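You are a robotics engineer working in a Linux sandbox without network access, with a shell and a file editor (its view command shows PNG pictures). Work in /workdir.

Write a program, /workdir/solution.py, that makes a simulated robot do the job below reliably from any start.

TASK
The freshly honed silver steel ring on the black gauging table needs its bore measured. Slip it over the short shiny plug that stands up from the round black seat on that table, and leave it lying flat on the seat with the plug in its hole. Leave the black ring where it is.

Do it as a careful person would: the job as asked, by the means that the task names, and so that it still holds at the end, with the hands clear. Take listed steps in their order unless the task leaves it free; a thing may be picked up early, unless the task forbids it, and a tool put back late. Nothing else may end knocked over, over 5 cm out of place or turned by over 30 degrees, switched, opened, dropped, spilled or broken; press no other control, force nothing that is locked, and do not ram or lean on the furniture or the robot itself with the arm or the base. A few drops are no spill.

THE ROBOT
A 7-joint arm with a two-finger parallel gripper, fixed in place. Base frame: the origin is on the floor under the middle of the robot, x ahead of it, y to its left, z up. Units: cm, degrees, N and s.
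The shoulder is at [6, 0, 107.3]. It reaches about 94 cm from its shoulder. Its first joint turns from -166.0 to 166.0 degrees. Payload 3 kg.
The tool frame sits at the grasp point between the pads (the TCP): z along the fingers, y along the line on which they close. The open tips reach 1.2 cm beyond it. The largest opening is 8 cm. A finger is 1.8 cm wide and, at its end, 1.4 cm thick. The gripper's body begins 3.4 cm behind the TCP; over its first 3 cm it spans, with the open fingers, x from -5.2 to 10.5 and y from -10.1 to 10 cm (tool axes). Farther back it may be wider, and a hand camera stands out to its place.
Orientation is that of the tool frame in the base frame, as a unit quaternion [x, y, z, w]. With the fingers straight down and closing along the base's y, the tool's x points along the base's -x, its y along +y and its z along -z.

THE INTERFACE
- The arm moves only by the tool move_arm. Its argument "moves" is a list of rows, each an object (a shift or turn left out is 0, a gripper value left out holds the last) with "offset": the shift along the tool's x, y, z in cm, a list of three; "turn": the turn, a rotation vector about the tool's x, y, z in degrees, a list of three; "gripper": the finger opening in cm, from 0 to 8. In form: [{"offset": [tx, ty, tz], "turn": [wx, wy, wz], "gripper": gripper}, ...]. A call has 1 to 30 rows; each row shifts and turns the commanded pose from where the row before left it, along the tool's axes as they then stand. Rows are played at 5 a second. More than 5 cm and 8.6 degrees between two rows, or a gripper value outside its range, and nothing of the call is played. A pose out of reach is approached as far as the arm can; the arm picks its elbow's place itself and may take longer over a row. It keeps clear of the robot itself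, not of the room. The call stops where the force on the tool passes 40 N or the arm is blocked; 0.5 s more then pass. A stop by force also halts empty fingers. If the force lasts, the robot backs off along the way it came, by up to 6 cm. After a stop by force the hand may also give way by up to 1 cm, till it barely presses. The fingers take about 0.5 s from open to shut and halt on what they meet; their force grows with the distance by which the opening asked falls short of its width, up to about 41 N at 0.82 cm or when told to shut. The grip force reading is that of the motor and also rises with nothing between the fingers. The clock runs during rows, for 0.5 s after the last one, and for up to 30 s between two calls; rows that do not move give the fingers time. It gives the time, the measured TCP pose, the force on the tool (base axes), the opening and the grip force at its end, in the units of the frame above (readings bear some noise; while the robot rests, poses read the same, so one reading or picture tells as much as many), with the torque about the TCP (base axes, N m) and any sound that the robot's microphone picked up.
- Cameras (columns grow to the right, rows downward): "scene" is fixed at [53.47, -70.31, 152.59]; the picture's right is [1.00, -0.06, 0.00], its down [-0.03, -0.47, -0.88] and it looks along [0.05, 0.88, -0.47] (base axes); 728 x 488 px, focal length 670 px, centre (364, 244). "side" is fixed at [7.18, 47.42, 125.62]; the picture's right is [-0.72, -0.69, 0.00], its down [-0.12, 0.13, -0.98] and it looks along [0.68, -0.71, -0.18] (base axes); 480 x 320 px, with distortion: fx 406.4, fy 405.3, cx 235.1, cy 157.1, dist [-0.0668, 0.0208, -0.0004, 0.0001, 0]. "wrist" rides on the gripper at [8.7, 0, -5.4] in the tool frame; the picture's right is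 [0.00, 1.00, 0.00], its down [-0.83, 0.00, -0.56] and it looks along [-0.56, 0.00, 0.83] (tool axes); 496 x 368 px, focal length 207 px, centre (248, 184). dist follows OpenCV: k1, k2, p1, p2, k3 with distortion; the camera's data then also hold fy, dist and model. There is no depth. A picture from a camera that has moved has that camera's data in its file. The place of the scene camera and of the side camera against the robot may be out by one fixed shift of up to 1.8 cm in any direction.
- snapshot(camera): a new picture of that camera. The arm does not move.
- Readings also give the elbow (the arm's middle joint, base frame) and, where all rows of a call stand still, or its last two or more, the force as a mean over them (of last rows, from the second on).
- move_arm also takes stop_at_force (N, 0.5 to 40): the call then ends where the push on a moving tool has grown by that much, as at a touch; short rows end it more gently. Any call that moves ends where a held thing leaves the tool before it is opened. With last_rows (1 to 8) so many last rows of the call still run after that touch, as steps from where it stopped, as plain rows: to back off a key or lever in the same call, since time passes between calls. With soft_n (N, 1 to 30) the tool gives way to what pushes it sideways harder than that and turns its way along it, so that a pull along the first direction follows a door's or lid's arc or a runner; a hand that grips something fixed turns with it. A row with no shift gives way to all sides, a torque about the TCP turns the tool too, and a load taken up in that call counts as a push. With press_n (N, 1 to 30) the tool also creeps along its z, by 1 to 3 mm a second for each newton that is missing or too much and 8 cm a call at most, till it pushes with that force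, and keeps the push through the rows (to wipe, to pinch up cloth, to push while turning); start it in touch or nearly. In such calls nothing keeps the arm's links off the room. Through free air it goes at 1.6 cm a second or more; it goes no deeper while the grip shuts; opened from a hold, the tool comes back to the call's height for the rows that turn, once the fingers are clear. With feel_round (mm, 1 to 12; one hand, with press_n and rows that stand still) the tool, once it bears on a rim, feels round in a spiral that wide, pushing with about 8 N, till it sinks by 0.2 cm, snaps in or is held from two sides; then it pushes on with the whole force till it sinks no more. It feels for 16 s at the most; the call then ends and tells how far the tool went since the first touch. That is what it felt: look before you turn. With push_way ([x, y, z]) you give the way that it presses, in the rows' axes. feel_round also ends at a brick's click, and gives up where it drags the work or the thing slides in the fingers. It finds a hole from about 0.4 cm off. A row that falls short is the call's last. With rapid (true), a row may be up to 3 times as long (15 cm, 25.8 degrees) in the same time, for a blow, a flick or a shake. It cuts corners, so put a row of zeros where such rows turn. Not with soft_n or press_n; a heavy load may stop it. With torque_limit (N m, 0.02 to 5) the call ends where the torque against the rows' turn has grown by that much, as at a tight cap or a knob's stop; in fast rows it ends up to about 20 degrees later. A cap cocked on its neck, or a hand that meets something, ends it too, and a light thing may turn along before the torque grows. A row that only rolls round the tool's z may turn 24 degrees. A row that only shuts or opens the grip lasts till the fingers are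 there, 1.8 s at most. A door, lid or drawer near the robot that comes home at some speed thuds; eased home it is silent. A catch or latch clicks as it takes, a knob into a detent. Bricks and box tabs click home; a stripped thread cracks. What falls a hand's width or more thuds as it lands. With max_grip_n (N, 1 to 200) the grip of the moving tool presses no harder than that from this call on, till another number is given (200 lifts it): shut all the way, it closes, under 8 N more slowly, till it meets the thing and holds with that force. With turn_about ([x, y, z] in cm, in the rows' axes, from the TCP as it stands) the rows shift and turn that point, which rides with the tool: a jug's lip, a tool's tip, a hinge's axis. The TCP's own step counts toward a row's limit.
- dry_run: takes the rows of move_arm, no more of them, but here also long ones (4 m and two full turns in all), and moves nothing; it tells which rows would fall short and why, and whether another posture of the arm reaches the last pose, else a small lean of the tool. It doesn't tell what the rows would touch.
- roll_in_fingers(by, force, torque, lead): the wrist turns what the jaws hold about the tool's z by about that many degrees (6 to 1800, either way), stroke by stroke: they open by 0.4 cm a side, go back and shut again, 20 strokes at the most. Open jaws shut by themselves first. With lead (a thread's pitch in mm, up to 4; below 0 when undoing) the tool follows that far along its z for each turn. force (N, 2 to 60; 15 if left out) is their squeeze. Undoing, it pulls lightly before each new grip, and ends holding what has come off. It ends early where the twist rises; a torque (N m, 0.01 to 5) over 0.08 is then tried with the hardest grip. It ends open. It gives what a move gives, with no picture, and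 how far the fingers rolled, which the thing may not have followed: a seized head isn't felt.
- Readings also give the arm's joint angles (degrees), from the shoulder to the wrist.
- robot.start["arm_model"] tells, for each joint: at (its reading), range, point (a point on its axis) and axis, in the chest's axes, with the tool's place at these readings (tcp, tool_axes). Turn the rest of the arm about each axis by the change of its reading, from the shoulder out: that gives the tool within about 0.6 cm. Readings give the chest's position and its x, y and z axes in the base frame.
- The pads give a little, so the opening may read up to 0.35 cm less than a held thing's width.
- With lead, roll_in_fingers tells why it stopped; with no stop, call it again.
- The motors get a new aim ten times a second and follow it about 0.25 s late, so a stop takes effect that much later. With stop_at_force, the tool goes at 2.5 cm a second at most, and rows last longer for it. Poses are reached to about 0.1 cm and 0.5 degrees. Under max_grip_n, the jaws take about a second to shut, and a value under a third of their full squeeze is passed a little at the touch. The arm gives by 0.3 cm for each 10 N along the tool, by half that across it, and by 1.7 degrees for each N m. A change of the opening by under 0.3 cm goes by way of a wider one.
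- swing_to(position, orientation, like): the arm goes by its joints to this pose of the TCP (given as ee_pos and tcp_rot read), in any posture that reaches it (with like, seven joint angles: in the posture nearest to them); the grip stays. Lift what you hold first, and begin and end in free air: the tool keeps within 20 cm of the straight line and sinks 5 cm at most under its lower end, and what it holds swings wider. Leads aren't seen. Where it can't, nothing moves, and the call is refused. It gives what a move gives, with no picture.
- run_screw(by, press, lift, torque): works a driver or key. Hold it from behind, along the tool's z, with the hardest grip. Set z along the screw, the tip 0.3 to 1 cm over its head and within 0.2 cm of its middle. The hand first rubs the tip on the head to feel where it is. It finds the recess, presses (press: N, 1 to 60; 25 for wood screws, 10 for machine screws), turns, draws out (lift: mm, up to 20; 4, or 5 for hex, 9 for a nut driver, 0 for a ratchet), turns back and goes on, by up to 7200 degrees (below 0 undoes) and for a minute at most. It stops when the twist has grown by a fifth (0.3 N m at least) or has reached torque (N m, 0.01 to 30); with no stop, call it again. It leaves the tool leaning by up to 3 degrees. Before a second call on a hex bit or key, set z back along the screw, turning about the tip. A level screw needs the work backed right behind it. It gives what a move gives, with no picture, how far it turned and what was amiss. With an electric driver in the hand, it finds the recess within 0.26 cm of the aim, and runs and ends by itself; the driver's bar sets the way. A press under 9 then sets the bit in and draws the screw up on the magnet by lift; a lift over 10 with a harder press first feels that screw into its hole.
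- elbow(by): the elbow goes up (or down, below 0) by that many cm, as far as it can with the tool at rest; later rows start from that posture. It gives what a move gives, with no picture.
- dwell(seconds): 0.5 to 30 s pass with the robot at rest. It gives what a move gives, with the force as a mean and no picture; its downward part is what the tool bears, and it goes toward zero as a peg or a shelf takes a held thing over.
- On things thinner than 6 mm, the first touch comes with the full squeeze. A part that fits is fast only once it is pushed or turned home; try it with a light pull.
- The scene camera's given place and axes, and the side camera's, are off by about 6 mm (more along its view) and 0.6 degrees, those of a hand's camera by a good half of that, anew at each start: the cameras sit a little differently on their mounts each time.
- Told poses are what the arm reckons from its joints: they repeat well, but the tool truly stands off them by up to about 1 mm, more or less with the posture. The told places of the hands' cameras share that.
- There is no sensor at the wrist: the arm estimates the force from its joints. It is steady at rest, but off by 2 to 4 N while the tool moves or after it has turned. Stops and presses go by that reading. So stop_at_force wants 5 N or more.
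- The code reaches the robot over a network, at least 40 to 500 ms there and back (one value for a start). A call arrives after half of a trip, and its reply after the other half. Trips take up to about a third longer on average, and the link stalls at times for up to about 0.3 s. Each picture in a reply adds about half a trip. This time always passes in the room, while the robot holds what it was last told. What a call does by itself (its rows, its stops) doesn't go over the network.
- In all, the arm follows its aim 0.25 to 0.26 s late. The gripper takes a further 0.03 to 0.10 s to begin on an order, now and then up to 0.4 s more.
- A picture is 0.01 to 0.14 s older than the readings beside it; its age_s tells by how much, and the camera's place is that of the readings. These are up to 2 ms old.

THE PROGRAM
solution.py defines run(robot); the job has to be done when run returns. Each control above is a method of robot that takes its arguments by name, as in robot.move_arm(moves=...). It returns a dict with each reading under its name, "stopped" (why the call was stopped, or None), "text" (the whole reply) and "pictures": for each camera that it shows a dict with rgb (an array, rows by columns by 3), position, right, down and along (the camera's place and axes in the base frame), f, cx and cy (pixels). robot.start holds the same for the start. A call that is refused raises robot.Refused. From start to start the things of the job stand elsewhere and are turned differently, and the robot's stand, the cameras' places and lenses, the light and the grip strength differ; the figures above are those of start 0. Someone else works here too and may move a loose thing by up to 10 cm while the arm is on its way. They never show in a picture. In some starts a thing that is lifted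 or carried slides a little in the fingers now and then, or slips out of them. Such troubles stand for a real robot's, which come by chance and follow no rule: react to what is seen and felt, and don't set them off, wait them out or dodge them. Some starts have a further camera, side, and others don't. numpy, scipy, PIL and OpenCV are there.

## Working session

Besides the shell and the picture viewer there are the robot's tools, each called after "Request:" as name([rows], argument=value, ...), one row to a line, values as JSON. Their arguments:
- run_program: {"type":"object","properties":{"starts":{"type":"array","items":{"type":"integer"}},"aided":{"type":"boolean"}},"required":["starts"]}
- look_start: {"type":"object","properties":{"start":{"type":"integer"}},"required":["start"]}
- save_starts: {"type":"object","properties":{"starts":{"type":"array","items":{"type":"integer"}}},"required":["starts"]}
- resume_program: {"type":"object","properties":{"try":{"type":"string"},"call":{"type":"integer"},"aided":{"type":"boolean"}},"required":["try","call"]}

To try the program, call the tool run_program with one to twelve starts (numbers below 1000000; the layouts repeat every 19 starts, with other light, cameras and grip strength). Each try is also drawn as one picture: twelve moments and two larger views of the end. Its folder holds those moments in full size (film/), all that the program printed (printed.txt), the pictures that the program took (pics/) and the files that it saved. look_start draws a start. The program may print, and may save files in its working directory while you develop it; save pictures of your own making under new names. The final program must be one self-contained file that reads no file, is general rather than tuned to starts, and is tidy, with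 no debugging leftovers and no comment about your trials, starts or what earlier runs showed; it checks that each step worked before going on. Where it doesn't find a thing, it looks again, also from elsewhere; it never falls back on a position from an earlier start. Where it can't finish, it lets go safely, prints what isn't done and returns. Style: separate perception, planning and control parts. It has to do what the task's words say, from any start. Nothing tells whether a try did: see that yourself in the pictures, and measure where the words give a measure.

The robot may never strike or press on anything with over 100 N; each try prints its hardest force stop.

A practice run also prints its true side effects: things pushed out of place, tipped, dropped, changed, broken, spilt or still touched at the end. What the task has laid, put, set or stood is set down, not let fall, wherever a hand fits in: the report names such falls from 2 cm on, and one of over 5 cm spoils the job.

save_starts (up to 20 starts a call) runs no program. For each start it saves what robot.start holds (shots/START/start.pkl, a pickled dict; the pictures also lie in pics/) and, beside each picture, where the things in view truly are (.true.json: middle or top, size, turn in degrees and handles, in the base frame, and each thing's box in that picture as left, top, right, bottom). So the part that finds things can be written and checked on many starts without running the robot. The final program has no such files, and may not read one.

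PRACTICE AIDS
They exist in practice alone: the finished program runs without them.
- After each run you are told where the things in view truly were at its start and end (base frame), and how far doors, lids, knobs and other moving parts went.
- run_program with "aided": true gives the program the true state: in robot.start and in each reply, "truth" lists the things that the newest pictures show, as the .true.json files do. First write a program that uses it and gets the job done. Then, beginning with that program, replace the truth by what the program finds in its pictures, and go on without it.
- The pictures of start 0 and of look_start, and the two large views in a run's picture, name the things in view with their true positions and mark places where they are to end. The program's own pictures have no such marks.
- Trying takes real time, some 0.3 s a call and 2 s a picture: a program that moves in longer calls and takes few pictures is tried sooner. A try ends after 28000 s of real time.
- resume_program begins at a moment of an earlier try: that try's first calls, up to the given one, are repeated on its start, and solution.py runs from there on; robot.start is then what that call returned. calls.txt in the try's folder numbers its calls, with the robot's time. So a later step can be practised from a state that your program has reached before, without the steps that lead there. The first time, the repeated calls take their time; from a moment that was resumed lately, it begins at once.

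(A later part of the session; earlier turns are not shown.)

```bash
cd /workdir; cat build.sh; wc -l parts/*; cat parts/p0_head* parts/p1_perception*
```

```text
#!/bin/sh
cd /workdir/parts; cat p0_head.py p1_perception.py p2_planning.py p3_control.py p4_task.py "$@" > ../solution.py; python3 -m py_compile ../solution.py
   48 parts/dbg_aided.py
   28 parts/dbg_drop.py
   12 parts/dbg_elbow.py
   36 parts/dbg_ins.py
   38 parts/dbg_trace.py
  129 parts/p0_head.py
  398 parts/p1_perception.py
  241 parts/p2_planning.py
   67 parts/p3_control.py
  270 parts/p4_task.py
 1267 total
"""Slip the honed silver ring over the plug of the air gauge and leave it on the seat.

Lengths are in cm, angles in degrees. The station frame has its origin on the
table top under the plug, u into the table, v to the left along its front edge.
"""
from contextlib import suppress
from dataclasses import dataclass, replace
from itertools import product

import cv2
import numpy as np
from scipy.ndimage import map_coordinates, maximum_filter
from scipy.optimize import least_squares
from scipy.spatial.transform import Rotation

# ----------------------------------------------------------------------------
# Dimensions of the parts and of the gauging station
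# ----------------------------------------------------------------------------

UP = np.array([0.0, 0.0, 1.0])
TABLE_HEIGHT = 95.5     # nominal; only seeds the search, the hand camera measures it
RING_RADIUS, BORE_RADIUS, RING_HEIGHT = 3.0, 1.4, 2.2
SEAT_RADIUS, SEAT_FLOOR, SEAT_RIM = 5.0, 2.0, 2.6
PLUG_RADIUS, PLUG_TOP = 1.38, 4.7
GREEN_BUTTON = np.array([-0.8, -15.0, 4.9])
YELLOW_SENSOR = np.array([-3.2, 20.3, 18.3])
TABLE_FRONT = -8.3

# Fixed parts of the station as boxes: u, v and z ranges.
FIXTURES = np.array([
    [6.0, 60, 0.5, 18, 19.3, 24],       # overhanging plate
    [9.5, 60, -23, 6, 0, 7.5],          # lower step
    [16, 60, -19, 5, 0, 16],            # upper step
    [8.8, 13, 12, 25.5, 0, 7.7],        # valve block
    [12, 60, 11, 60, 0, 20],            # machine body
    [-5.0, 3.2, -27, -11, 0, 3.8],      # button box
    [-2.3, 0.7, -24.5, -13.5, 0, 5.3],  # buttons
    [-4.8, -1.5, 18.8, 22, 15.8, 21],   # sensor
    [-4.5, -1.5, 20, 33, 17, 25],       # its arm and cable
    [-4.6, -1.6, 30.5, 33.6, 0, 21.5],  # post
    [-6.0, 0.0, 29, 35, 0, 0.6],        # its foot
    [5.4, 18, -10.2, -8.8, 0, 13],      # hoses at the back
    [6.0, 13, 26.5, 28.3, 0, 12],
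])
# The hose that feeds the seat, as a line of points.
HOSE = np.array([[-0.2, 5.2, 1.25], [-0.2, 8.0, 1.3], [0, 9.0, 1.3], [0.45, 10.0, 1.45], [1.05, 11.0, 1.95],
                 [2.0, 12.0, 2.45], [3.3, 13.0, 2.9], [4.05, 13.55, 2.5], [4.7, 13.8, 1.8], [5.1, 14.0, 0.3]])
HOSE_RADIUS = 0.33


class Unfinished(Exception):
    """The job cannot be carried on; the message says why."""


def unit(vector):
    return vector / np.linalg.norm(vector, axis=-1, keepdims=True)


def turn_about(axis, degrees):
    return Rotation.from_rotvec(np.asarray(axis, float) * degrees, degrees=True).as_matrix()


def angle_between(a, b):
    return float(np.degrees(np.arccos(np.clip(unit(a) @ unit(b), -1, 1))))


def turn_onto(a, b):
    """The shortest rotation that takes direction a to direction b."""
    return turn_about(unit(np.cross(a, b) + 1e-12), angle_between(a, b))


def bearing(vector):
    return float(np.degrees(np.arctan2(vector[1], vector[0])))


@dataclass(frozen=True, eq=False)
class Pose:
    """A frame: its origin and its axes (columns), in the frame above it."""
    origin: np.ndarray
    axes: np.ndarray

    def outward(self, points):
        return np.asarray(points, float) @ self.axes.T + self.origin

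    def inward(self, points):
        return (np.asarray(points, float) - self.origin) @ self.axes

    def shifted(self, shift):
        return Pose(self.origin + shift, self.axes)

    def turn_to(self, other):
        """Rotation vector, about the own axes, that leads to the other frame's axes."""
        return Rotation.from_matrix(self.axes.T @ other.axes).as_rotvec(degrees=True)

    def towards(self, other, share):
        return Pose(self.origin + share * (other.origin - self.origin),
                    self.axes @ turn_about(self.turn_to(other), share))


@dataclass(frozen=True, eq=False)
class Part:
    """A round part: its reference point (a ring's middle, the seat's foot) and its axis."""
    centre: np.ndarray
    axis: np.ndarray

    @property
    def tilt(self):
        return angle_between(self.axis, UP)

    @property
    def mouth(self):
        """The middle of a ring's underside."""
        return self.centre - RING_HEIGHT / 2 * self.axis

    def inside(self, frame):
        return Part(frame.inward(self.centre), self.axis @ frame.axes)

    def outside(self, frame):
        return Part(frame.outward(self.centre), frame.axes @ self.axis)


def circle(part, radius, height, angles, towards=(1.0, 0.0, 0.0)):
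    """Points and tangents of a circle round a part's axis; angle 0 lies on the side of `towards`."""
    second = unit(np.cross(part.axis, towards) + 1e-9)
    first = np.cross(second, part.axis)
    cos, sin = np.cos(np.radians(angles))[:, None], np.sin(np.radians(angles))[:, None]
    return part.centre + height * part.axis + radius * (cos * first + sin * second), cos * second - sin * first




# ----------------------------------------------------------------------------
# Perception
# ----------------------------------------------------------------------------

@dataclass(frozen=True)
class Shape:
    """A body of revolution, by its edges and by the cylinders (radius, bottom, top) that it fills.

    An edge is (radius, height, width and drop of its chamfer); a negative radius stands for the rim of a hole.
    """
    edges: tuple
    solids: tuple
    top_edges: int      # so many of the first edges are seen all round from above


RING = Shape(edges=((2.92, 1.1, 0.09, 0.09), (-1.48, 1.09, 0.09, 0.09), (3.02, -1.01, 0, 0)),
             solids=((3.0, -1.0, 1.0),), top_edges=2)
SEAT = Shape(edges=((1.1, 4.71, 0, 0), (-3.31, 2.59, 0.15, 0.2), (4.27, 2.59, 0.12, 0.12), (4.83, 1.97, 0.15, 0.15),
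                    (4.34, 1.95, 0, 0), (4.97, 0.1, 0, 0)),
             solids=((4.97, 0.1, 1.8), (4.34, 2.0, 2.45), (1.38, 2.0, 4.3), (1.1, 4.3, 4.7)), top_edges=4)
MOUNT_SPREAD = np.array([0.3, 0.3, 0.3, 0.35, 0.35, 0.35])     # of the hand camera: shift and turn


@dataclass(frozen=True, eq=False)
class View:
    """A picture with its camera; for the hand camera also the tool's pose and opening."""
    camera: Pose
    focal: np.ndarray
    centre: np.ndarray
    distortion: tuple
    rgb: np.ndarray
    gradient: np.ndarray
    grain: float
    tool: Pose = None
    opening: float = 0.0

    @staticmethod
    def of(picture, tool=None, opening=0.0):
        rgb = np.asarray(picture["rgb"], np.float32)[..., :3]
        grey = cv2.GaussianBlur(np.log(rgb.mean(2) + 15), (0, 0), 0.7)
        gradient = np.array(np.gradient(grey)[::-1])
        axes = np.column_stack([picture["right"], picture["down"], picture["along"]])
        return View(Pose(np.array(picture["position"], float), Rotation.from_matrix(axes).as_matrix()),
                    np.array([picture["f"], picture.get("fy", picture["f"])]),
                    np.array([picture["cx"], picture["cy"]]) - 0.5, tuple(picture.get("dist", ())), rgb, gradient,
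                    0.01 + 1.5 * float(np.median(np.hypot(*gradient))), tool, opening)

    def remounted(self, mount):
        """The same view with the camera shifted and turned along its own axes."""
        return replace(self, camera=Pose(self.camera.outward(mount[:3]), self.camera.axes @ turn_about(mount[3:], 1)))

    def project(self, points):
        local = self.camera.inward(points)
        flat = local[..., :2] / np.maximum(local[..., 2:], 0.1)
        if self.distortion:
            k1, k2, _, _, k3 = self.distortion
            square = np.minimum((flat ** 2).sum(-1, keepdims=True), 1)
            flat = flat * (1 + square * (k1 + square * (k2 + square * k3)))
        return self.centre + self.focal * flat

    def normals(self, points, tangents):
        """Pixels of points on an edge, and the edge's normals there."""
        pixels = self.project(points)
        along = unit(self.project(points + 0.01 * tangents) - pixels + 1e-12)
        return pixels, along[..., ::-1] * [1, -1]

    def sample(self, image, pixels, order=1):
        return map_coordinates(image, [pixels[..., 1], pixels[..., 0]], order=order)

    def shows(self, points):
        """Which points lie in the picture and not behind the gripper."""
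        pixels = self.project(points)
        shown = ((pixels > 2) & (pixels < np.array(self.rgb.shape[1::-1]) - 3)).all(-1)
        if self.tool is not None:
            eye, local = self.tool.inward(self.camera.origin), self.tool.inward(points)
            for face in (0.9, -0.9):
                share = (eye[0] - face) / np.maximum(eye[0] - local[..., 0], 1e-6)
                y, z = (eye[k] + share * (local[..., k] - eye[k]) for k in (1, 2))
                shown &= (share > 1) | ~(((np.abs(y) > self.opening / 2) & (z < 1.4)) | (z < -3))
        return shown

    def edge_evidence(self, points, tangents, blur=0.0):
        """For each point, from -1 to 1, how clearly an edge runs along its tangent."""
        across, down = self.gradient
        fields = np.array([across ** 2 - down ** 2, 2 * across * down]) / (across ** 2 + down ** 2 + self.grain ** 2)
        if blur:
            fields = [cv2.GaussianBlur(field, (0, 0), blur) for field in fields]
        pixels, normal = self.normals(points, tangents)
        x, y = normal[..., 0], normal[..., 1]
        return self.sample(fields[0], pixels) * (x * x - y * y) + self.sample(fields[1], pixels) * 2 * x * y

    def nearest_edges(self, points, tangents, chamfers, window):
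        """The clearest edge near each point: its pixel, its normal and a weight. A chamfer in view has two edges."""
        pixels, normal = self.normals(points, tangents)
        facing = (np.cross(chamfers, tangents) * (self.camera.origin - points)).sum(1) > 0
        width = ((self.project(points + chamfers) - pixels) * normal).sum(1) * facing
        steps = np.linspace(-2.5 * window, 2.5 * window, 61)
        slopes = []
        for start in (pixels, pixels + width[:, None] * normal):
            line = start[:, None] + steps[:, None] * normal[:, None]
            slopes.append(sum(self.sample(self.gradient[k], line) * normal[:, k:k + 1] for k in (0, 1)))
        overlap = np.exp(-width[:, None] ** 2 / 8)
        strength = np.sqrt(np.add(*slopes) ** 2 / (1 + overlap) + np.subtract(*slopes) ** 2 / (1.1 - overlap))
        best = np.argmax(strength * np.exp(-0.5 * (steps / (1.5 * window)) ** 2), axis=1)
        peak = strength[np.arange(len(best)), best]
        return pixels + steps[best, None] * normal, normal, peak / (peak + self.grain)


def cylinder_distance(points, centre, axis, radius, height):
    offset = points - centre
    axial = offset @ axis
    beyond = np.stack([np.linalg.norm(offset - axial[..., None] * axis, axis=-1) - radius,
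                       np.abs(axial) - height / 2], -1)
    return np.linalg.norm(np.maximum(beyond, 0), axis=-1) + np.minimum(beyond.max(-1), 0)


def outline(shape, part, edges=None, spacing=0.35):
    """Points, tangents and chamfers all round the (first) edges of a part."""
    pieces = []
    for radius, height, width, drop in shape.edges[:edges]:
        angles = np.linspace(0, 360, int(11 * np.sqrt(abs(radius)) / spacing), endpoint=False)
        points, tangents = circle(part, radius, height, angles)
        pieces.append((points, tangents, width * np.cross(tangents, part.axis) - drop * part.axis))
    return np.concatenate(pieces, axis=1)


def in_sight(view, points, bodies):
    """Which points the view shows, with none of the bodies (shape, part) in the way."""
    rays = points[:, None] + unit(view.camera.origin - points)[:, None] * np.geomspace(0.25, 9, 16)[:, None]
    seen = view.shows(points)
    for shape, part in bodies:
        for radius, bottom, top in shape.solids:
            middle = part.centre + part.axis * (bottom + top) / 2
            seen &= cylinder_distance(rays, middle, part.axis, radius, top - bottom).min(1) > -0.02
    return seen


def nudged(part, change):
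    """The part shifted by the first three numbers and tipped by the last two."""
    _, sides = circle(part, 1, 0, np.array([0, 90]))
    return Part(part.centre + change[:3], unit(part.axis + np.radians(change[3:]) @ sides))


def fit_edges(views, bodies, spreads, windows, mount_spread=np.zeros(6), others=()):
    """Move the bodies (shape, part), and with a mount spread the camera too, until their edges lie on the pictures'.

    The spreads say how far each body may shift and tip. Returns the parts and the change of the mount.
    """
    spread = np.concatenate([mount_spread, *spreads])
    free = np.flatnonzero(spread)

    def unpack(scaled):
        change = np.zeros(len(spread))
        change[free] = scaled * spread[free]
        return [nudged(part, change[6 + 5 * k:11 + 5 * k]) for k, (_, part) in enumerate(bodies)], change[:6]

    def misfit(scaled, matches):
        parts, mount = unpack(scaled)
        points = [outline(shape, part)[0] for (shape, _), part in zip(bodies, parts)]
        points = np.vstack(points)
        gaps = [((view.remounted(mount).project(points[seen]) - pixels) * normals).sum(1) * weights
                for view, seen, pixels, normals, weights in matches]
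        return np.concatenate(gaps + [scaled])

    scaled = np.zeros(len(free))
    for window in windows:
        parts, mount = unpack(scaled)
        placed = [(shape, part) for (shape, _), part in zip(bodies, parts)]
        edges = np.concatenate([outline(*body) for body in placed], axis=1)
        matches = []
        for view in views:
            seen = in_sight(view.remounted(mount), edges[0], [*placed, *others])
            matches.append((view, seen, *view.remounted(mount).nearest_edges(*edges[:, seen], window)))
        scaled = least_squares(misfit, scaled, args=(matches,), loss="cauchy", f_scale=0.4 * window, max_nfev=6).x
    return unpack(scaled)


def openness(view, top, axis):
    """1 for a face seen from above, falling to 0 edge-on, where any straight line would pass for its rim."""
    return np.clip(unit(view.camera.origin - top) @ axis / 0.14, 0, 1)


def support(views, shape, part, others=()):
    """How well the pictures bear a part out, up to 1; less if they show little of it."""
    points, tangents, _ = outline(shape, part)
    evidence = []
    for view in views:
        seen = in_sight(view, points, [(shape, part), *others])
        evidence.append(view.edge_evidence(points[seen], tangents[seen], blur=0.6)
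                        * openness(view, part.centre + shape.edges[0][1] * part.axis, part.axis))
    evidence = np.concatenate(evidence)
    return evidence.sum() / max(len(evidence), 0.5 * len(points) * len(views))


def search(view, shape, centres, step, axis=UP, count=5):
    """The places in a grid (rows, columns, 3) where the top of the shape fits the picture best."""
    points, tangents, _ = outline(shape, Part(np.zeros(3), axis), shape.top_edges, spacing=0.7)
    shown = view.shows(centres + points.mean(0))
    if not shown.any():
        return []
    scale = view.focal[0] / np.median(np.linalg.norm(centres[shown] - view.camera.origin, axis=1))
    scores = np.zeros(shown.shape)
    scores[shown] = view.edge_evidence(centres[shown][:, None] + points, tangents, blur=0.35 * step * scale).mean(1)
    scores *= openness(view, centres + points.mean(0), axis)
    peaks = np.argwhere((scores > 0) & (scores == maximum_filter(scores, int(2 / step))))
    ranked = sorted(((scores[row, column], row, column) for row, column in peaks), reverse=True)
    return [(score, Part(centres[row, column], axis)) for score, row, column in ranked[:count]]


def grid(frame, first, second, height, step):
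    """Points of a level grid in a frame, from the ranges of its first two axes."""
    u, v = np.meshgrid(np.arange(*first, step), np.arange(*second, step), indexing="ij")
    return frame.outward(np.stack([u, v, np.full_like(u, height)], -1))


def best_fit(views, shape, guesses, spread, others=(), least=0.5):
    """Fit the shape from each guess; the best result if the pictures bear it out, else None."""
    fits = [fit_edges(views, [(shape, guess)], [spread], (4, 3, 2, 1.5, 1, 1), others=others)[0][0]
            for guess in guesses]
    rated = [(support(views, shape, part, others), part) for part in fits]
    score, part = max(rated, key=lambda entry: entry[0], default=(0, None))
    return part if score > least else None


def station_heading(view, seat):
    """The station's heading, from the table's front edge and two coloured parts; and how well they fit."""
    headings = bearing(seat.centre) + np.arange(-80, 81.0)
    turns = np.array([turn_about(UP, heading).T for heading in headings])
    front = seat.centre + np.array([(TABLE_FRONT, v, 0) for v in np.arange(-25, 30.0)]) @ turns
    scale = view.focal[0] / np.linalg.norm(seat.centre - view.camera.origin)
    evidence = view.edge_evidence(front, turns[:, None, 1], blur=0.2 * scale) * view.shows(front)
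    scores = 0.3 * evidence.sum(1) / np.maximum(view.shows(front).sum(1), 25)
    red, green, blue = np.moveaxis(view.rgb / (view.rgb.max(2, keepdims=True) + 20), 2, 0)
    for place, hue in ((GREEN_BUTTON, green - np.maximum(red, blue)), (YELLOW_SENSOR, np.minimum(red, green) - blue)):
        coloured = cv2.GaussianBlur(np.clip(4 * hue - 0.4, 0, 1), (0, 0), 0.7 * scale)
        points = seat.centre + place @ turns
        scores += 0.2 * view.sample(coloured, view.project(points)) * view.shows(points)
    return headings[np.argmax(scores)], scores.max()


def find_station(view):
    """The station's frame, to a few cm, from any picture that shows the seat; None if it does not."""
    centres = grid(Pose(np.zeros(3), np.eye(3)), (0, 105), (-100, 100), TABLE_HEIGHT, 0.4)
    best, best_score = None, 0.72
    for _, seat in search(view, SEAT, centres, 0.4, count=12):
        (seat,), _ = fit_edges([view], [(SEAT, seat)], [(1, 1, 0.1, 0, 0)], (2, 1.5, 1))
        heading, score = station_heading(view, seat)
        score += support([view], SEAT, seat)
        if score > best_score:
            best, best_score = Pose(seat.centre, turn_about(UP, heading)), score
    return best


def find_seat(view, station):
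    """The seat in a picture of the hand camera, near where the station frame has it."""
    peaks = search(view, SEAT, grid(station, (-6, 6), (-6, 6), 0, 0.2), 0.2, count=3)
    return best_fit([view], SEAT, [seat for _, seat in peaks], (1, 1, 0.3, 0, 0), least=0.33)


def rough_mount(views, sightings):
    """The hand camera's offset on its mount that makes sightings of the seat agree; and the seat."""
    def misfit(unknowns):
        gaps = [unknowns[:6] / MOUNT_SPREAD]
        for view, seat in zip(views, sightings):
            moved = view.remounted(unknowns[:6])
            for point in (0 * UP, SEAT_RIM * UP):
                gaps.append((moved.project(unknowns[6:] + point) - view.project(seat.centre + point)) / 1.5)
            gaps.append([(moved.camera.inward(unknowns[6:]) - view.camera.inward(seat.centre))[2] / 0.7])
        return np.concatenate(gaps)

    unknowns = least_squares(misfit, np.r_[np.zeros(6), sightings[-1].centre], loss="soft_l1").x
    return unknowns[:6], Part(unknowns[6:], UP)


def squared_up(station, views):
    """The station frame turned so that its front edge lies on the one in the hand camera's pictures."""
    frames = [Pose(station.origin, station.axes @ turn_about(UP, turn)) for turn in np.arange(-4, 4.1, 0.2)]
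    lines = np.array([grid(frame, (TABLE_FRONT - 0.6, TABLE_FRONT + 0.6), (-18, 22), 0, 0.15) for frame in frames])
    evidence = sum(view.edge_evidence(lines, station.axes[:, 1]) * view.shows(lines) for view in views)
    return frames[np.argmax(evidence.mean(2).max(1))]


def calibrate(views, sightings, station):
    """The hand camera's offset on its mount and the exact station frame, from views of the seat and the rings."""
    mount, seat = rough_mount(views, sightings)
    views = [view.remounted(mount) for view in views]
    rings = flat_rings(views, Pose(seat.centre, station.axes))
    bodies = [(SEAT, seat)] + [(RING, ring) for ring in rings if ring is not None]
    parts, change = fit_edges(views, bodies, [(2, 2, 2, 0, 0)] * len(bodies), (4, 3, 3, 2, 2, 1.5, 1, 1), MOUNT_SPREAD)
    views = [view.remounted(change) for view in views]
    return mount + change, squared_up(Pose(parts[0].centre, station.axes), views)


def seat_body(station):
    return SEAT, Part(station.origin, UP)


def is_silver(views, ring):
    """Whether a flat ring's face is much brighter than the black table round it, in the views that show it."""
    ratios = []
    for view in views:
        tones = []
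        for radius, height in ((2.2, RING_HEIGHT / 2), (4.2, -RING_HEIGHT / 2)):
            points, _ = circle(ring, radius, height, np.arange(0, 360, 8))
            points = points[in_sight(view, points, [(RING, ring)])]
            tones.append(np.percentile(view.sample(view.rgb.mean(2), view.project(points)), 40) if len(points) else 0)
        if min(tones) > 0:
            ratios.append(tones[0] / tones[1])
    return bool(ratios) and np.median(ratios) > 1.6


def is_apart(ring, other):
    return other is None or np.linalg.norm(ring.centre - other.centre) > RING_RADIUS + 1


def flat_rings(views, station):
    """The silver and the black ring lying on the table, each as last seen, or None."""
    centres = grid(station, (TABLE_FRONT - 1, 16), (-16, 36), RING_HEIGHT / 2, 0.2)
    others, found = [seat_body(station)], {}
    for view in reversed(views):
        for _, guess in search(view, RING, centres, 0.2, count=3):
            ring = best_fit([view], RING, [guess], (0.5, 0.5, 0.02, 0, 0), others)
            if ring is not None and np.linalg.norm(ring.centre - station.origin) > SEAT_RADIUS + RING_RADIUS - 1:
                showing = [other for other in views if support([other], RING, ring, others) > 0.4]
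                if all(is_apart(ring, known) for known in found.values()):
                    found.setdefault(is_silver(showing, ring), ring)
        if len(found) == 2:
            break
    return found.get(True), found.get(False)


def ring_on_plug(views, station):
    """A ring that is over the plug, all the way down or not; else None."""
    heights = np.arange(SEAT_FLOOR, PLUG_TOP, 0.3) + RING_HEIGHT / 2
    guesses = [Part(station.outward(height * UP), UP) for height in heights]
    return best_fit(views, RING, guesses, (0.03, 0.03, 0.5, 4, 4), [seat_body(station)])


def tipped_ring(views, station, black):
    """A ring that leans on something; else None."""
    peaks = []
    for tilt in np.arange(12, 80, 13):
        resting = RING_RADIUS * np.sin(np.radians(tilt)) + RING_HEIGHT / 2 * np.cos(np.radians(tilt))
        for way in np.linspace(0, 360, int(4 + 22 * np.sin(np.radians(tilt))), endpoint=False):
            axis = turn_about(UP, way) @ turn_about([0, 1, 0], tilt) @ UP
            for view in views[-2:]:
                if angle_between(axis, view.camera.origin - station.origin) < 80:
                    centres = grid(station, (TABLE_FRONT, 11), (-12, 22), resting + 1, 0.35)
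                    peaks += [(*peak, view) for peak in search(view, RING, centres, 0.35, axis, count=2)]
    peaks = [peak for peak in peaks if is_apart(peak[1], black)]
    guesses = []
    for _, guess, view in sorted(peaks, key=lambda peak: -peak[0])[:20]:
        ring = best_fit([view], RING, [guess], (1.5, 1.5, 1.5, 10, 10), [seat_body(station)])
        if ring is not None:
            ray = unit(ring.centre - view.camera.origin)
            guesses += [Part(ring.centre + depth * ray, ring.axis) for depth in (-0.6, 0, 0.6)]
    ring = best_fit(views, RING, guesses[:15], (1, 1, 1, 10, 10), [seat_body(station)])
    return ring if ring is not None and ring.tilt > 5 and is_apart(ring, black) else None


def ring_near(view, ring, station):
    """The ring again, if it still lies about where it was; else None."""
    spread = (0.5, 0.5, 0.02, 0, 0) if ring.tilt == 0 else (0.2, 0.2, 0.2, 3, 3)
    centres = grid(Pose(ring.centre, np.eye(3)), (-1.5, 1.5), (-1.5, 1.5), 0, 0.1)
    guesses = [guess for _, guess in search(view, RING, centres, 0.1, ring.axis, count=1)]
    return best_fit([view], RING, [ring, *guesses], spread, [seat_body(station)])


def ring_in_hand(view, held, station):
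    """The ring in the tool frame, even if it has slid or swung between the pads since it was `held`; else None."""
    ring = held.outside(view.tool)
    between_pads = Pose(ring.centre, view.tool.axes[:, [2, 0, 1]])
    centres = grid(between_pads, (-0.8, 1.8), (-1, 1), 0, 0.08)
    peaks = [peak for swing in (0, -6, 6, -12, 12, -20, 20, -30, 30) for peak in
             search(view, RING, centres, 0.08, turn_about(view.tool.axes[:, 1], swing) @ ring.axis, count=1)]
    guesses = [guess for _, guess in sorted(peaks, key=lambda peak: -peak[0])[:2]]
    ring = best_fit([view], RING, [ring, *guesses], (0.5, 0.5, 0.5, 5, 5), [seat_body(station)], least=0.42)
    return ring and ring.inside(view.tool)


def station_again(view, station, ring):
    """The station frame measured again in a close picture, with the ring in the way of the seat."""
    seat = best_fit([view], SEAT, [Part(station.origin, UP)], (0.05, 0.05, 0.05, 0, 0), [(RING, ring)], least=0.4)
    if seat is None or np.linalg.norm(seat.centre - station.origin) > 0.25:
        return station
    return Pose(seat.centre, station.axes)


def is_seated(ring, station):
    offset = station.inward(ring.centre) - (SEAT_FLOOR + RING_HEIGHT / 2) * UP
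    return np.hypot(*offset[:2]) < 0.4 and abs(offset[2]) < 0.2 and ring.tilt < 3


def is_on_plug(ring, station):
    u, v, height = station.inward(ring.mouth)
    return np.hypot(u, v) < 0.6 and height < PLUG_TOP
```

```bash
cd /workdir; cat parts/p2_planning*
```

```text
# ----------------------------------------------------------------------------
# Planning
# ----------------------------------------------------------------------------

SHOULDER = np.array([6.0, 0.0, 107.3])
UPPER_ARM, FOREARM, FOREARM_KINK = 32.66, 39.28, np.radians(12.1)
WRIST_DEPTH, WRIST_OFFSET = 20.7, 8.8   # behind the TCP and off the tool's axis
WRIST_REACH = 70.3          # shoulder to wrist, with the elbow still bent
FINGERS_DOWN = np.diag([-1.0, 1.0, -1.0])
OPEN, SHUT = 8.0, 2 * RING_RADIUS
PAD_DEPTH = 0.6             # from the TCP to the middle of the pads' contact
TIP_GAP = 0.8               # finger tips above the ring's underside, to clear the seat's rim
CARRY_GAP = 1.3             # ring's underside above the plug while it is carried
APPROACH = 2.2              # the straight last stretch down to a grasp
GOOD_ROOM, LEAST_ROOM = 1.8, 0.2
USUAL_HEADING = -20         # of the hand in the station frame: about straight out from the robot


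def tool_axes(heading, lean):
    """Fingers down, then tipped by `lean` to point along `heading`."""
    return turn_about(UP, heading) @ turn_about([0, -1, 0], lean) @ FINGERS_DOWN


def elbow_swing(pose, elbow):
    """How far the elbow is swung to the left of its highest place, round the line from shoulder to wrist."""
    line = unit(pose.origin - WRIST_DEPTH * pose.axes[:, 2] - SHOULDER)
    left = unit(np.cross(UP, line))
    return bearing(np.array([np.cross(line, left), left]) @ (elbow - SHOULDER))


def wrist_frame(pose, swing):
    """Centre of the wrist, its axis and the forearm's axis, for a swing of the elbow."""
    along = pose.axes[:, 2]
    centre = on_axis = pose.origin - WRIST_DEPTH * along
    for _ in range(3):
        span = np.linalg.norm(SHOULDER - centre)
        line = (SHOULDER - centre) / span
        rise = FOREARM_KINK + np.arccos(min((span ** 2 + FOREARM ** 2 - UPPER_ARM ** 2) / (2 * span * FOREARM), 1))
        upwards = unit(UP - line[2] * line)
        swung = np.cos(np.radians(swing)) * upwards + np.sin(np.radians(swing)) * np.cross(line, upwards)
        forearm = np.cos(rise) * line + np.sin(rise) * swung
        back = unit(forearm - (forearm @ along) * along)
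        centre = on_axis + WRIST_OFFSET * back
    return centre, np.cross(along, back), forearm


def reach_left(pose):
    return WRIST_REACH - np.linalg.norm(wrist_frame(pose, 0)[0] - SHOULDER)


def finger_spheres(opening):
    """The fingers as spheres in the tool frame: x, y, z, radius."""
    spheres = [(x, opening / 2 + y, z, 0.3) for x in (-0.6, 0.0, 0.6)
               for y, z in ((0.3, 0.9), (1.1, 0.9), (0.3, 0.0), (1.1, 0.0), (1.2, -1.0), (1.8, -2.0), (2.3, -3.0))]
    return np.array(spheres + [(x, -y, z, r) for x, y, z, r in spheres])


HAND_SPHERES = np.array(
    [(0, y, -5.5, 2.1) for y in np.arange(-8, 8.1, 1.6)]            # palm
    + [(0, y, -7.2, 2.9) for y in np.arange(-7.4, 7.5, 1.85)]
    + [(0, y, -11.2, 1.5) for y in (4.5, 5.8, 7.1, 8.4)]            # cable plug
    + [(-3.6, y, z, 1.7) for y in (-1.5, 1.5) for z in (-5.5, -8)]  # box on the palm
    + [(8.7, 0, -5.4, 2.3), (6.3, 0, -8, 1.2), (4.2, 0, -10.5, 1.2)]  # camera and bracket
    + [(0, 0, z, 4.7) for z in (-12.5, -15.5, -18.5, -21.5, -25)]   # last joint
    + [(0, -6.5, -13, 3.2)])


def body_spheres(pose, swing):
    """Hand, wrist and forearm as spheres in the base frame."""
    centre, left, forearm = wrist_frame(pose, swing)
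    arm = [(centre, 5.5), (centre + 4 * left, 5.2), (centre + 8 * left, 5.2),
           (centre + 7.5 * left + 7 * forearm, 4.5), (centre + 5 * left + 14 * forearm, 4.5),
           (centre + 22 * forearm, 6.0)]
    points = np.vstack([pose.outward(HAND_SPHERES[:, :3]), [point for point, _ in arm]])
    return points, np.r_[HAND_SPHERES[:, 3], [radius for _, radius in arm]]


def box_distance(points, boxes):
    low, high = boxes[:, 0::2], boxes[:, 1::2]
    beyond = np.maximum(low - points[:, None], points[:, None] - high)
    return (np.linalg.norm(np.maximum(beyond, 0), axis=2) + np.minimum(beyond.max(2), 0)).min(1)


def line_distance(points, line):
    starts, steps = line[:-1], np.diff(line, axis=0)
    offsets = points[:, None] - starts
    shares = np.clip((offsets * steps).sum(2) / (steps ** 2).sum(1), 0, 1)
    return np.linalg.norm(offsets - shares[..., None] * steps, axis=2).min(1)


def held_spheres(held):
    """The lower edge of a held ring as spheres in the tool frame."""
    points, _ = circle(held, RING_RADIUS - 0.2, 0.2 - RING_HEIGHT / 2, np.arange(0, 360, 20))
    return np.c_[points, np.full(len(points), 0.2)]


def path_length(path):
    return sum(np.linalg.norm(b.origin - a.origin) + 0.5 for a, b in zip(path, path[1:]))


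def poses_along(path):
    """Poses at most 1 cm and 5 degrees apart along straight lines through the waypoints."""
    poses = [path[0]]
    for a, b in zip(path, path[1:]):
        steps = 1 + int(max(np.linalg.norm(b.origin - a.origin), np.linalg.norm(a.turn_to(b)) / 5))
        poses += [a.towards(b, k / steps) for k in range(1, steps + 1)]
    return poses


class Planner:
    """Chooses poses and routes that keep the arm off the station and the rings."""

    def __init__(self, station, rings=(), swing=0.0):
        self.station = station
        self.rings = list(rings)
        self.swing = swing
        self.heading = bearing(station.axes[:, 0])

    def pose(self, place, heading, lean):
        """Tool pose from a place and a heading in the station frame."""
        return Pose(self.station.outward(place), tool_axes(self.heading + heading, lean))

    def _distance(self, points):
        local = self.station.inward(points)
        distances = [box_distance(local, FIXTURES), line_distance(local, HOSE) - HOSE_RADIUS,
                     cylinder_distance(local, UP * SEAT_RIM / 2, UP, SEAT_RADIUS, SEAT_RIM),
                     cylinder_distance(local, UP * PLUG_TOP / 2, UP, PLUG_RADIUS, PLUG_TOP)]
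        distances += [cylinder_distance(points, ring.centre, ring.axis, RING_RADIUS, RING_HEIGHT)
                      for ring in self.rings]
        return np.min(distances, axis=0)

    def finger_clearance(self, poses, spheres):
        points = np.vstack([pose.outward(spheres[:, :3]) for pose in poses])
        return (self._distance(points).reshape(len(poses), -1) - spheres[:, 3]).min(1)

    def body_clearance(self, poses):
        points, radii = (np.concatenate(part) for part in zip(*(body_spheres(pose, self.swing) for pose in poses)))
        table = box_distance(self.station.inward(points), np.array([[TABLE_FRONT, 60, -31, 62, -90, 0]]))
        return (np.minimum(self._distance(points), table) - radii).reshape(len(poses), -1).min(1)

    def room(self, poses, held=None):
        """Clearance for each pose. The fingers' place is known best, so they need half as much."""
        fingers = finger_spheres(OPEN) if held is None else np.vstack([finger_spheres(SHUT), held_spheres(held)])
        return np.minimum(2 * self.finger_clearance(poses, fingers), self.body_clearance(poses))

    def route(self, start, goal, held=None):
        """Waypoints of a short and roomy way to the goal, or None. A held ring stays over the table."""
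        if held is None:
            leaving = arriving = [(0, 0, 3), (0, 0, 7), (0, -5, 0), (0, -5, 3), (0, -10, 4), (-7, 0, 0), (-7, 0, 3),
                                  (-7, -5, 2), (-14, 0, 2), (-22, 0, 2)]
        else:
            rise = (goal.origin - start.origin)[2]
            back = np.clip(self.station.inward(start.outward(held.centre))[0] - TABLE_FRONT - RING_RADIUS, 0, 2)
            leaving = list(product({0, -back}, (0, -3, -7), (0, rise / 2, rise)))
            arriving = [(0, 0, 1), (-1, 4, 0)]
        firsts = [[]] + [[start.shifted(self.station.axes @ shift)] for shift in leaving]
        lasts = [[]] + [[goal.shifted(self.station.axes @ shift)] for shift in arriving]
        paths = sorted(([start] + first + last + [goal] for first in firsts for last in lasts), key=path_length)
        needed = min(LEAST_ROOM, self.room([start, goal], held).min() - 0.2)
        best, least_cost = None, np.inf
        for path in paths:
            if path_length(path) >= least_cost:
                break
            room = self.room(poses_along(path), held)
            cost = path_length(path) + 10 * np.sum(np.maximum(GOOD_ROOM - room, 0) ** 2)
            if room.min() > needed and cost < least_cost:
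                best, least_cost = path[1:], cost
        return best

    def viewpoint(self, place, heading, lean):
        """The asked pose, drawn back from the table until it is clear and within reach."""
        pose = self.pose(place, heading, lean)
        for _ in range(30):
            if reach_left(pose) > 0 and self.room([pose])[0] > GOOD_ROOM:
                break
            pose = pose.shifted(-self.station.axes[:, 0])
        return pose

    @staticmethod
    def grasp_pose(ring, axes):
        """Tool pose that pinches the ring's upper part across its middle."""
        slant = np.radians(angle_between(axes[:, 2], -ring.axis))
        tips = 1.2 * np.cos(slant) + 0.9 * np.sin(slant)
        height = TIP_GAP + tips - PAD_DEPTH * np.cos(slant) - RING_HEIGHT / 2
        return Pose(ring.centre + height * ring.axis - PAD_DEPTH * axes[:, 2], axes)

    def over_plug(self, held, axes, gap):
        """Tool pose that brings the held ring's underside `gap` above the top of the plug."""
        return Pose(self.station.outward(UP * (PLUG_TOP + gap + RING_HEIGHT / 2)) - axes @ held.centre, axes)

    def placing(self, held, near):
        """Tool axes that hold the ring level over the plug, turned for room and reach; and that room."""
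        level = turn_onto(near @ held.axis, UP) @ near
        rated = []
        for turn in np.arange(-70, 71, 10):
            axes = turn_about(UP, turn) @ level
            high, low = (self.over_plug(held, axes, gap) for gap in (CARRY_GAP, SEAT_FLOOR - PLUG_TOP))
            room = min(*self.body_clearance([high, low]), 1 + reach_left(high))
            rated.append((min(room, GOOD_ROOM) - abs(turn) / 100, room, axes))
        _, room, axes = max(rated, key=lambda entry: entry[0])
        return axes, room

    def grasp_room(self, pose, ring):
        """Room for the open hand's way down to a grasp, for closing the fingers and for lifting the ring."""
        down = [pose.shifted(share * APPROACH * ring.axis) for share in (0, 0.5, 1)]
        lifted = pose.shifted(APPROACH * UP)
        return min(*self.room(down), *2 * self.finger_clearance([pose, lifted], finger_spheres(SHUT)),
                   *self.body_clearance([lifted]), 1 + reach_left(down[-1]))

    def grasp(self, ring, failed=()):
        """The best grasp of the ring that also lets it be put on the plug, unlike those that have failed; or None."""
        level_ring = Part(self.station.origin, UP)
        rated = []
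        for lean in range(-15 if ring.tilt > 10 else 5, 26, 5):
            sample = self.grasp_pose(level_ring, tool_axes(self.heading + USUAL_HEADING, lean))
            _, placing = self.placing(level_ring.inside(sample), sample.axes)
            for heading in range(-100, 101, 5):
                pose = self.grasp_pose(ring, turn_onto(UP, ring.axis) @ tool_axes(self.heading + heading, lean))
                room = self.grasp_room(pose, ring)
                merit = min(room, placing, GOOD_ROOM) - abs(heading - USUAL_HEADING) / 100 - abs(lean - 15) / 20
                merit -= sum(np.linalg.norm(pose.origin - other.origin) < 1.5
                             and np.linalg.norm(pose.turn_to(other)) < 14 for other in failed)
                if room > LEAST_ROOM:
                    rated.append((merit, pose))
        return max(rated, key=lambda entry: entry[0], default=(0, None))[1]


def levelled(pose, held):
    """The tool pose turned about the held ring's mouth so that the ring lies level."""
    axes = turn_onto(pose.axes @ held.axis, UP) @ pose.axes
    return Pose(pose.outward(held.mouth) - axes @ held.mouth, axes)


def lookouts(start):
    """Ways round the robot, at the hand's distance and height, to poses that look outwards."""
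    offset = start.origin - SHOULDER
    last = bearing(offset)
    for heading in sorted((-50, 0, 50), key=lambda heading: abs(heading - last)):
        yield [Pose(SHOULDER + turn_about(UP, between - bearing(offset)) @ offset, tool_axes(between, 10))
               for between in np.linspace(last, heading, 6)[1:]]
        last = heading
```

```bash
cd /workdir; cat parts/p3_control* parts/p4_task*
```

```text
# ----------------------------------------------------------------------------
# Control
# ----------------------------------------------------------------------------

class Arm:
    """Guarded moves of the tool, the gripper and the latest readings."""

    def __init__(self, robot):
        self.robot = robot
        self.reading = robot.start

    @property
    def pose(self):
        return Pose(np.array(self.reading["ee_pos"], float), Rotation.from_quat(self.reading["tcp_rot"]).as_matrix())

    @property
    def opening(self):
        return self.reading["opening"]

    @property
    def swing(self):
        return elbow_swing(self.pose, np.array(self.reading["elbow"]))

    def straighten(self):
        """In free air, bring a swung elbow back into the upright plane through the hand, clear of the sensor."""
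        if abs(self.swing) > 4:
            like = list(self.reading["joint angles"])
            like[0], like[2], like[4] = bearing(self.pose.origin - SHOULDER), 0, 0
            with suppress(self.robot.Refused):
                self.reading = self.robot.swing_to(position=self.reading["ee_pos"],
                                                   orientation=self.reading["tcp_rot"], like=like)

    def play(self, rows, **options):
        """Returns whether the rows ran to their end."""
        self.reading = self.robot.move_arm(moves=rows, **options)
        return not self.reading["stopped"]

    def move(self, waypoints, touch=12):
        """Go through the waypoints in straight lines, stopping at a touch. Returns whether the tool got there."""
        rows, here = [], self.pose
        for goal in waypoints:
            turn = here.turn_to(goal)
            count = 1 + int(max(np.linalg.norm(goal.origin - here.origin) / 3, np.linalg.norm(turn) / 6))
            for k in range(count):
                offset = (goal.origin - here.origin) @ here.towards(goal, k / count).axes / count
                rows.append({"offset": offset.tolist(), "turn": (turn / count).tolist()})
            here = goal
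        rows.append({})
        if not all(self.play(rows[first:first + 30], stop_at_force=touch) for first in range(0, len(rows), 30)):
            return False
        return np.linalg.norm(self.pose.origin - here.origin) < 1 and np.linalg.norm(self.pose.turn_to(here)) < 4

    def shift(self, shift, touch=12):
        return self.move([self.pose.shifted(shift)], touch)

    def grip(self, opening):
        self.play([{"gripper": opening}, {}, {}])

    def twist(self, about, rise=0.0, press=None):
        """Turn to and fro round the vertical through a point of the tool frame, rising or pressing down."""
        up = UP @ self.pose.axes
        turns = 3 * np.array([1, 1, -1, -1, -1, -1, 1, 1] * 3)
        rows = [{"turn": (turn * up).tolist(), "offset": (rise / len(turns) * up).tolist()} for turn in turns]
        options = {"press_n": press, "push_way": (-up).tolist()} if press else {"stop_at_force": 30}
        return self.play(rows, turn_about=about.tolist(), **options)


# ----------------------------------------------------------------------------
# The job
# ----------------------------------------------------------------------------

# Places of the tool in the station frame, with its heading and lean.
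FAR_VIEW = ((-22, -2, 18), -20, 10)
NEAR_VIEW = ((-6, 3, 12), -15, 5)
SURVEY_VIEWS = (FAR_VIEW, ((-7, 3, 12), -50, 15), ((-13, 3, 10), -10, 35), ((-6, 2, 11), 35, 15), NEAR_VIEW)
SEARCH_VIEWS = (NEAR_VIEW, ((-6, 2, 11), 35, 15), ((-7, 3, 12), -50, 15), ((-10, 10, 10), -20, 10), FAR_VIEW)
ATTEMPTS = 6


class Setback(Exception):
    """A step did not work; the message says which. The job goes on from a new look at the ring."""


class Job:
    """Finds the ring, picks it up and works it over the plug, checking each step."""

    def __init__(self, robot):
        self.robot = robot
        self.arm = Arm(robot)
        self.mount = np.zeros(6)    # of the hand camera, against its told place
        self.station = None
        self.silver = self.black = None
        self.held = None            # the ring in the tool frame, while it is gripped
        self.picked_from = None
        self.failed_grasps = []

    def look(self):
        picture = self.robot.snapshot(camera="wrist")["pictures"]["wrist"]
        return View.of(picture, self.arm.pose, self.arm.opening).remounted(self.mount)

    def planner(self, *rings):
        return Planner(self.station, [ring for ring in (self.black, *rings) if ring is not None], self.arm.swing)

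    def travel(self, goal):
        """Take a clear route to the goal; after a touch, draw back a little the way the hand came."""
        start = self.arm.pose
        route = self.planner(None if self.held else self.silver).route(start, goal, self.held)
        if route is None:
            raise Setback("there is no clear way for the hand")
        if not self.arm.move(route):
            passed = poses_along([start, *route])
            index = np.argmin([np.linalg.norm(pose.origin - self.arm.pose.origin) for pose in passed])
            self.arm.move([passed[max(index - 3, 0)]])
            raise Setback("the hand was stopped on its way")

    def look_from(self, viewpoints):
        """Pictures from those of the viewpoints that the hand can get to."""
        for viewpoint in viewpoints:
            try:
                self.travel(self.planner().viewpoint(*viewpoint))
            except Setback:
                continue
            if viewpoint == NEAR_VIEW:
                self.arm.straighten()
            yield self.look()

    # Finding the station and the rings

    def overviews(self):
        """Pictures that may show the station: the fixed cameras' first, then the hand's from several places."""
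        fixed = [camera for camera in ("scene", "side") if camera in self.robot.start["pictures"]]
        for camera in fixed:
            yield View.of(self.robot.start["pictures"][camera])
        start = self.arm.pose
        for way in lookouts(start):
            self.arm.move(way)
            yield self.look()
            for camera in fixed:
                yield View.of(self.robot.snapshot(camera=camera)["pictures"][camera])

    def survey(self):
        """Find the station, then measure it and the hand camera's mount from several sides."""
        for overview in self.overviews():
            self.station = find_station(overview)
            if self.station is None:
                continue
            start, views, sightings = self.arm.pose, [], []
            for view in self.look_from(SURVEY_VIEWS):
                seat = find_seat(view, self.station)
                if seat is not None:
                    views.append(view)
                    sightings.append(seat)
                    self.station = Pose(seat.centre, self.station.axes)
            if len(views) >= 3:
                self.mount, self.station = calibrate(views, sightings, self.station)
                self.silver, self.black = flat_rings([view.remounted(self.mount) for view in views], self.station)
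                return
            self.arm.move([self.planner().viewpoint(*FAR_VIEW), start])
        self.station = None
        raise Unfinished("the seat with its plug was not found")

    def find_ring(self):
        """Look for the silver ring from one place after another: on the plug, on the table or leaning."""
        views = []
        for view in self.look_from(SEARCH_VIEWS):
            views.append(view)
            silver, black = flat_rings([view], self.station)
            self.black = black or self.black
            self.silver = ring_on_plug([view], self.station) or silver
            if self.silver is None and len(views) > 1:
                self.silver = tipped_ring(views, self.station, self.black)
            if self.silver is not None:
                return
        raise Unfinished("the silver ring is nowhere to be seen")

    # Handling the ring

    def see_held(self):
        """Check that the ring is still gripped and measure it anew; returns the picture and the ring."""
        for _ in range(3):
            if abs(self.arm.opening - 2 * RING_RADIUS) > 0.45:
                self.held = None
                raise Setback("the ring is not in the fingers")
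            view = self.look()
            held = ring_in_hand(view, self.held, self.station)
            if held is not None:
                self.held = held
                return view, held.outside(view.tool)
            self.arm.play([{}])
        raise Setback("the ring cannot be made out between the fingers")

    def approach(self):
        """Bring the open hand over the ring, following it if it is moved; returns the grasp."""
        for _ in range(4):
            grasp = self.planner().grasp(self.silver, self.failed_grasps)
            if grasp is None:
                raise Setback("there is no room for the fingers round the ring")
            self.failed_grasps.append(grasp)
            self.travel(grasp.shifted(APPROACH * self.silver.axis))
            self.failed_grasps.pop()
            view = self.look()
            ring, expected = ring_near(view, self.silver, self.station), self.silver
            if ring is None:
                raise Setback("the ring is no longer where it was")
            self.silver = ring
            if np.linalg.norm(ring.centre - expected.centre) < 0.3:
                return Planner.grasp_pose(ring, turn_onto(expected.axis, ring.axis) @ grasp.axes)
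        raise Setback("the ring does not keep its place")

    def pick_up(self):
        grasp = self.approach()
        if not self.arm.move([grasp], touch=9):
            self.failed_grasps.append(grasp)
            raise Setback("the fingers met something beside the ring")
        self.arm.grip(0)
        self.held = self.silver.inside(self.arm.pose)
        _, ring = self.see_held()
        if is_on_plug(ring, self.station):
            self.pull_off()
        else:
            self.picked_from = self.arm.pose
            self.arm.shift(APPROACH * UP, touch=15)
        self.see_held()

    def carry(self):
        """Bring the ring level over the plug, starting again where it slides in the fingers and touches."""
        for _ in range(3):
            axes, _ = self.planner().placing(self.held, self.arm.pose.axes)
            try:
                self.travel(self.planner().over_plug(self.held, axes, CARRY_GAP))
                return
            except Setback:
                self.see_held()
        raise Setback("the ring could not be brought over the plug")

    def line_up(self):
        """Lower the ring onto the plug's taper, with both measured in the same picture at each step."""
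        for gap in (0.7, 0.25, -0.2):
            view, ring = self.see_held()
            self.station = station_again(view, self.station, ring)
            self.arm.move([self.planner().over_plug(self.held, levelled(view.tool, self.held).axes, gap)], touch=7)

    def work_down(self):
        """Ease the ring past the taper, then twist it down to the seat. Returns whether it got there.

        The fit is close and the ring swings between the pads, so it is levelled before each step: it would wedge.
        """
        lowest, stalls = np.inf, 0
        while stalls < 3:
            view, ring = self.see_held()
            if is_seated(ring, self.station):
                return True
            depth = PLUG_TOP - self.station.inward(ring.mouth)[2]
            stalls = stalls + 1 if -depth > lowest - 0.06 else 0
            lowest = min(lowest, -depth)
            if ring.tilt > 2:
                self.arm.move([levelled(view.tool, self.held)], touch=10)
            elif depth < 0.75 and not stalls:
                self.arm.move([levelled(view.tool, self.held).shifted(-0.17 * UP)], touch=7)
            else:
                self.arm.twist(self.held.centre, press=6)
        return False

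    def pull_off(self):
        """Twist the gripped ring up until it is clear of the plug."""
        for _ in range(3):
            _, ring = self.see_held()
            rise = PLUG_TOP + 0.7 - self.station.inward(ring.mouth)[2]
            if rise < 0.4:
                return
            self.arm.twist(self.held.centre, rise=rise)
        raise Setback("the ring sticks on the plug")

    def slip_over(self):
        for _ in range(3):
            self.line_up()
            if self.work_down():
                return
            self.pull_off()
        raise Setback("the ring does not go down over the plug")

    def set_down(self):
        """Put a ring that hangs in the fingers back where it was picked up, or else on what lies below."""
        if self.picked_from is not None:
            route = self.planner().route(self.arm.pose, self.picked_from.shifted(APPROACH * UP), self.held)
            self.arm.move(route or [self.arm.pose])
        height = self.station.inward(self.arm.pose.outward(self.held.mouth))[2]
        self.arm.shift(-(height + 0.2) * UP, touch=7)

    def let_go(self):
        """Open the hand, once the ring rests on something, and lift it clear."""
        if self.held is not None and self.arm.opening > RING_HEIGHT:
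            if not is_on_plug(self.held.outside(self.arm.pose), self.station):
                self.set_down()
            self.silver = self.held.outside(self.arm.pose)
        self.held = None
        self.arm.grip(OPEN)
        height = self.station.inward(self.arm.pose.origin)[2]
        if height < PLUG_TOP + 3:
            self.arm.shift(min(4, PLUG_TOP + 4 - height) * UP)

    def withdraw(self):
        if self.station is not None:
            self.let_go()
            route = self.planner(self.silver).route(self.arm.pose, self.planner().viewpoint(*FAR_VIEW))
            self.arm.move(route or [self.arm.pose])

    def complete(self):
        self.survey()
        if self.silver is None:
            self.find_ring()
        for _ in range(ATTEMPTS):
            trouble = "the ring does not lie flat on the seat"
            try:
                self.pick_up()
                self.carry()
                self.slip_over()
            except Setback as setback:
                trouble = str(setback)
            self.let_go()
            self.find_ring()
            if is_seated(self.silver, self.station):
                return
            print(f"Setback: {trouble}.")
        raise Unfinished(trouble)


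def run(robot):
    job = Job(robot)
    try:
        job.complete()
        print("Done: the silver ring lies flat on the seat with the plug in its bore.")
    except (Unfinished, robot.Refused) as reason:
        print(f"Not done: the silver ring is not on the seat, because {reason}.")
    job.withdraw()
```

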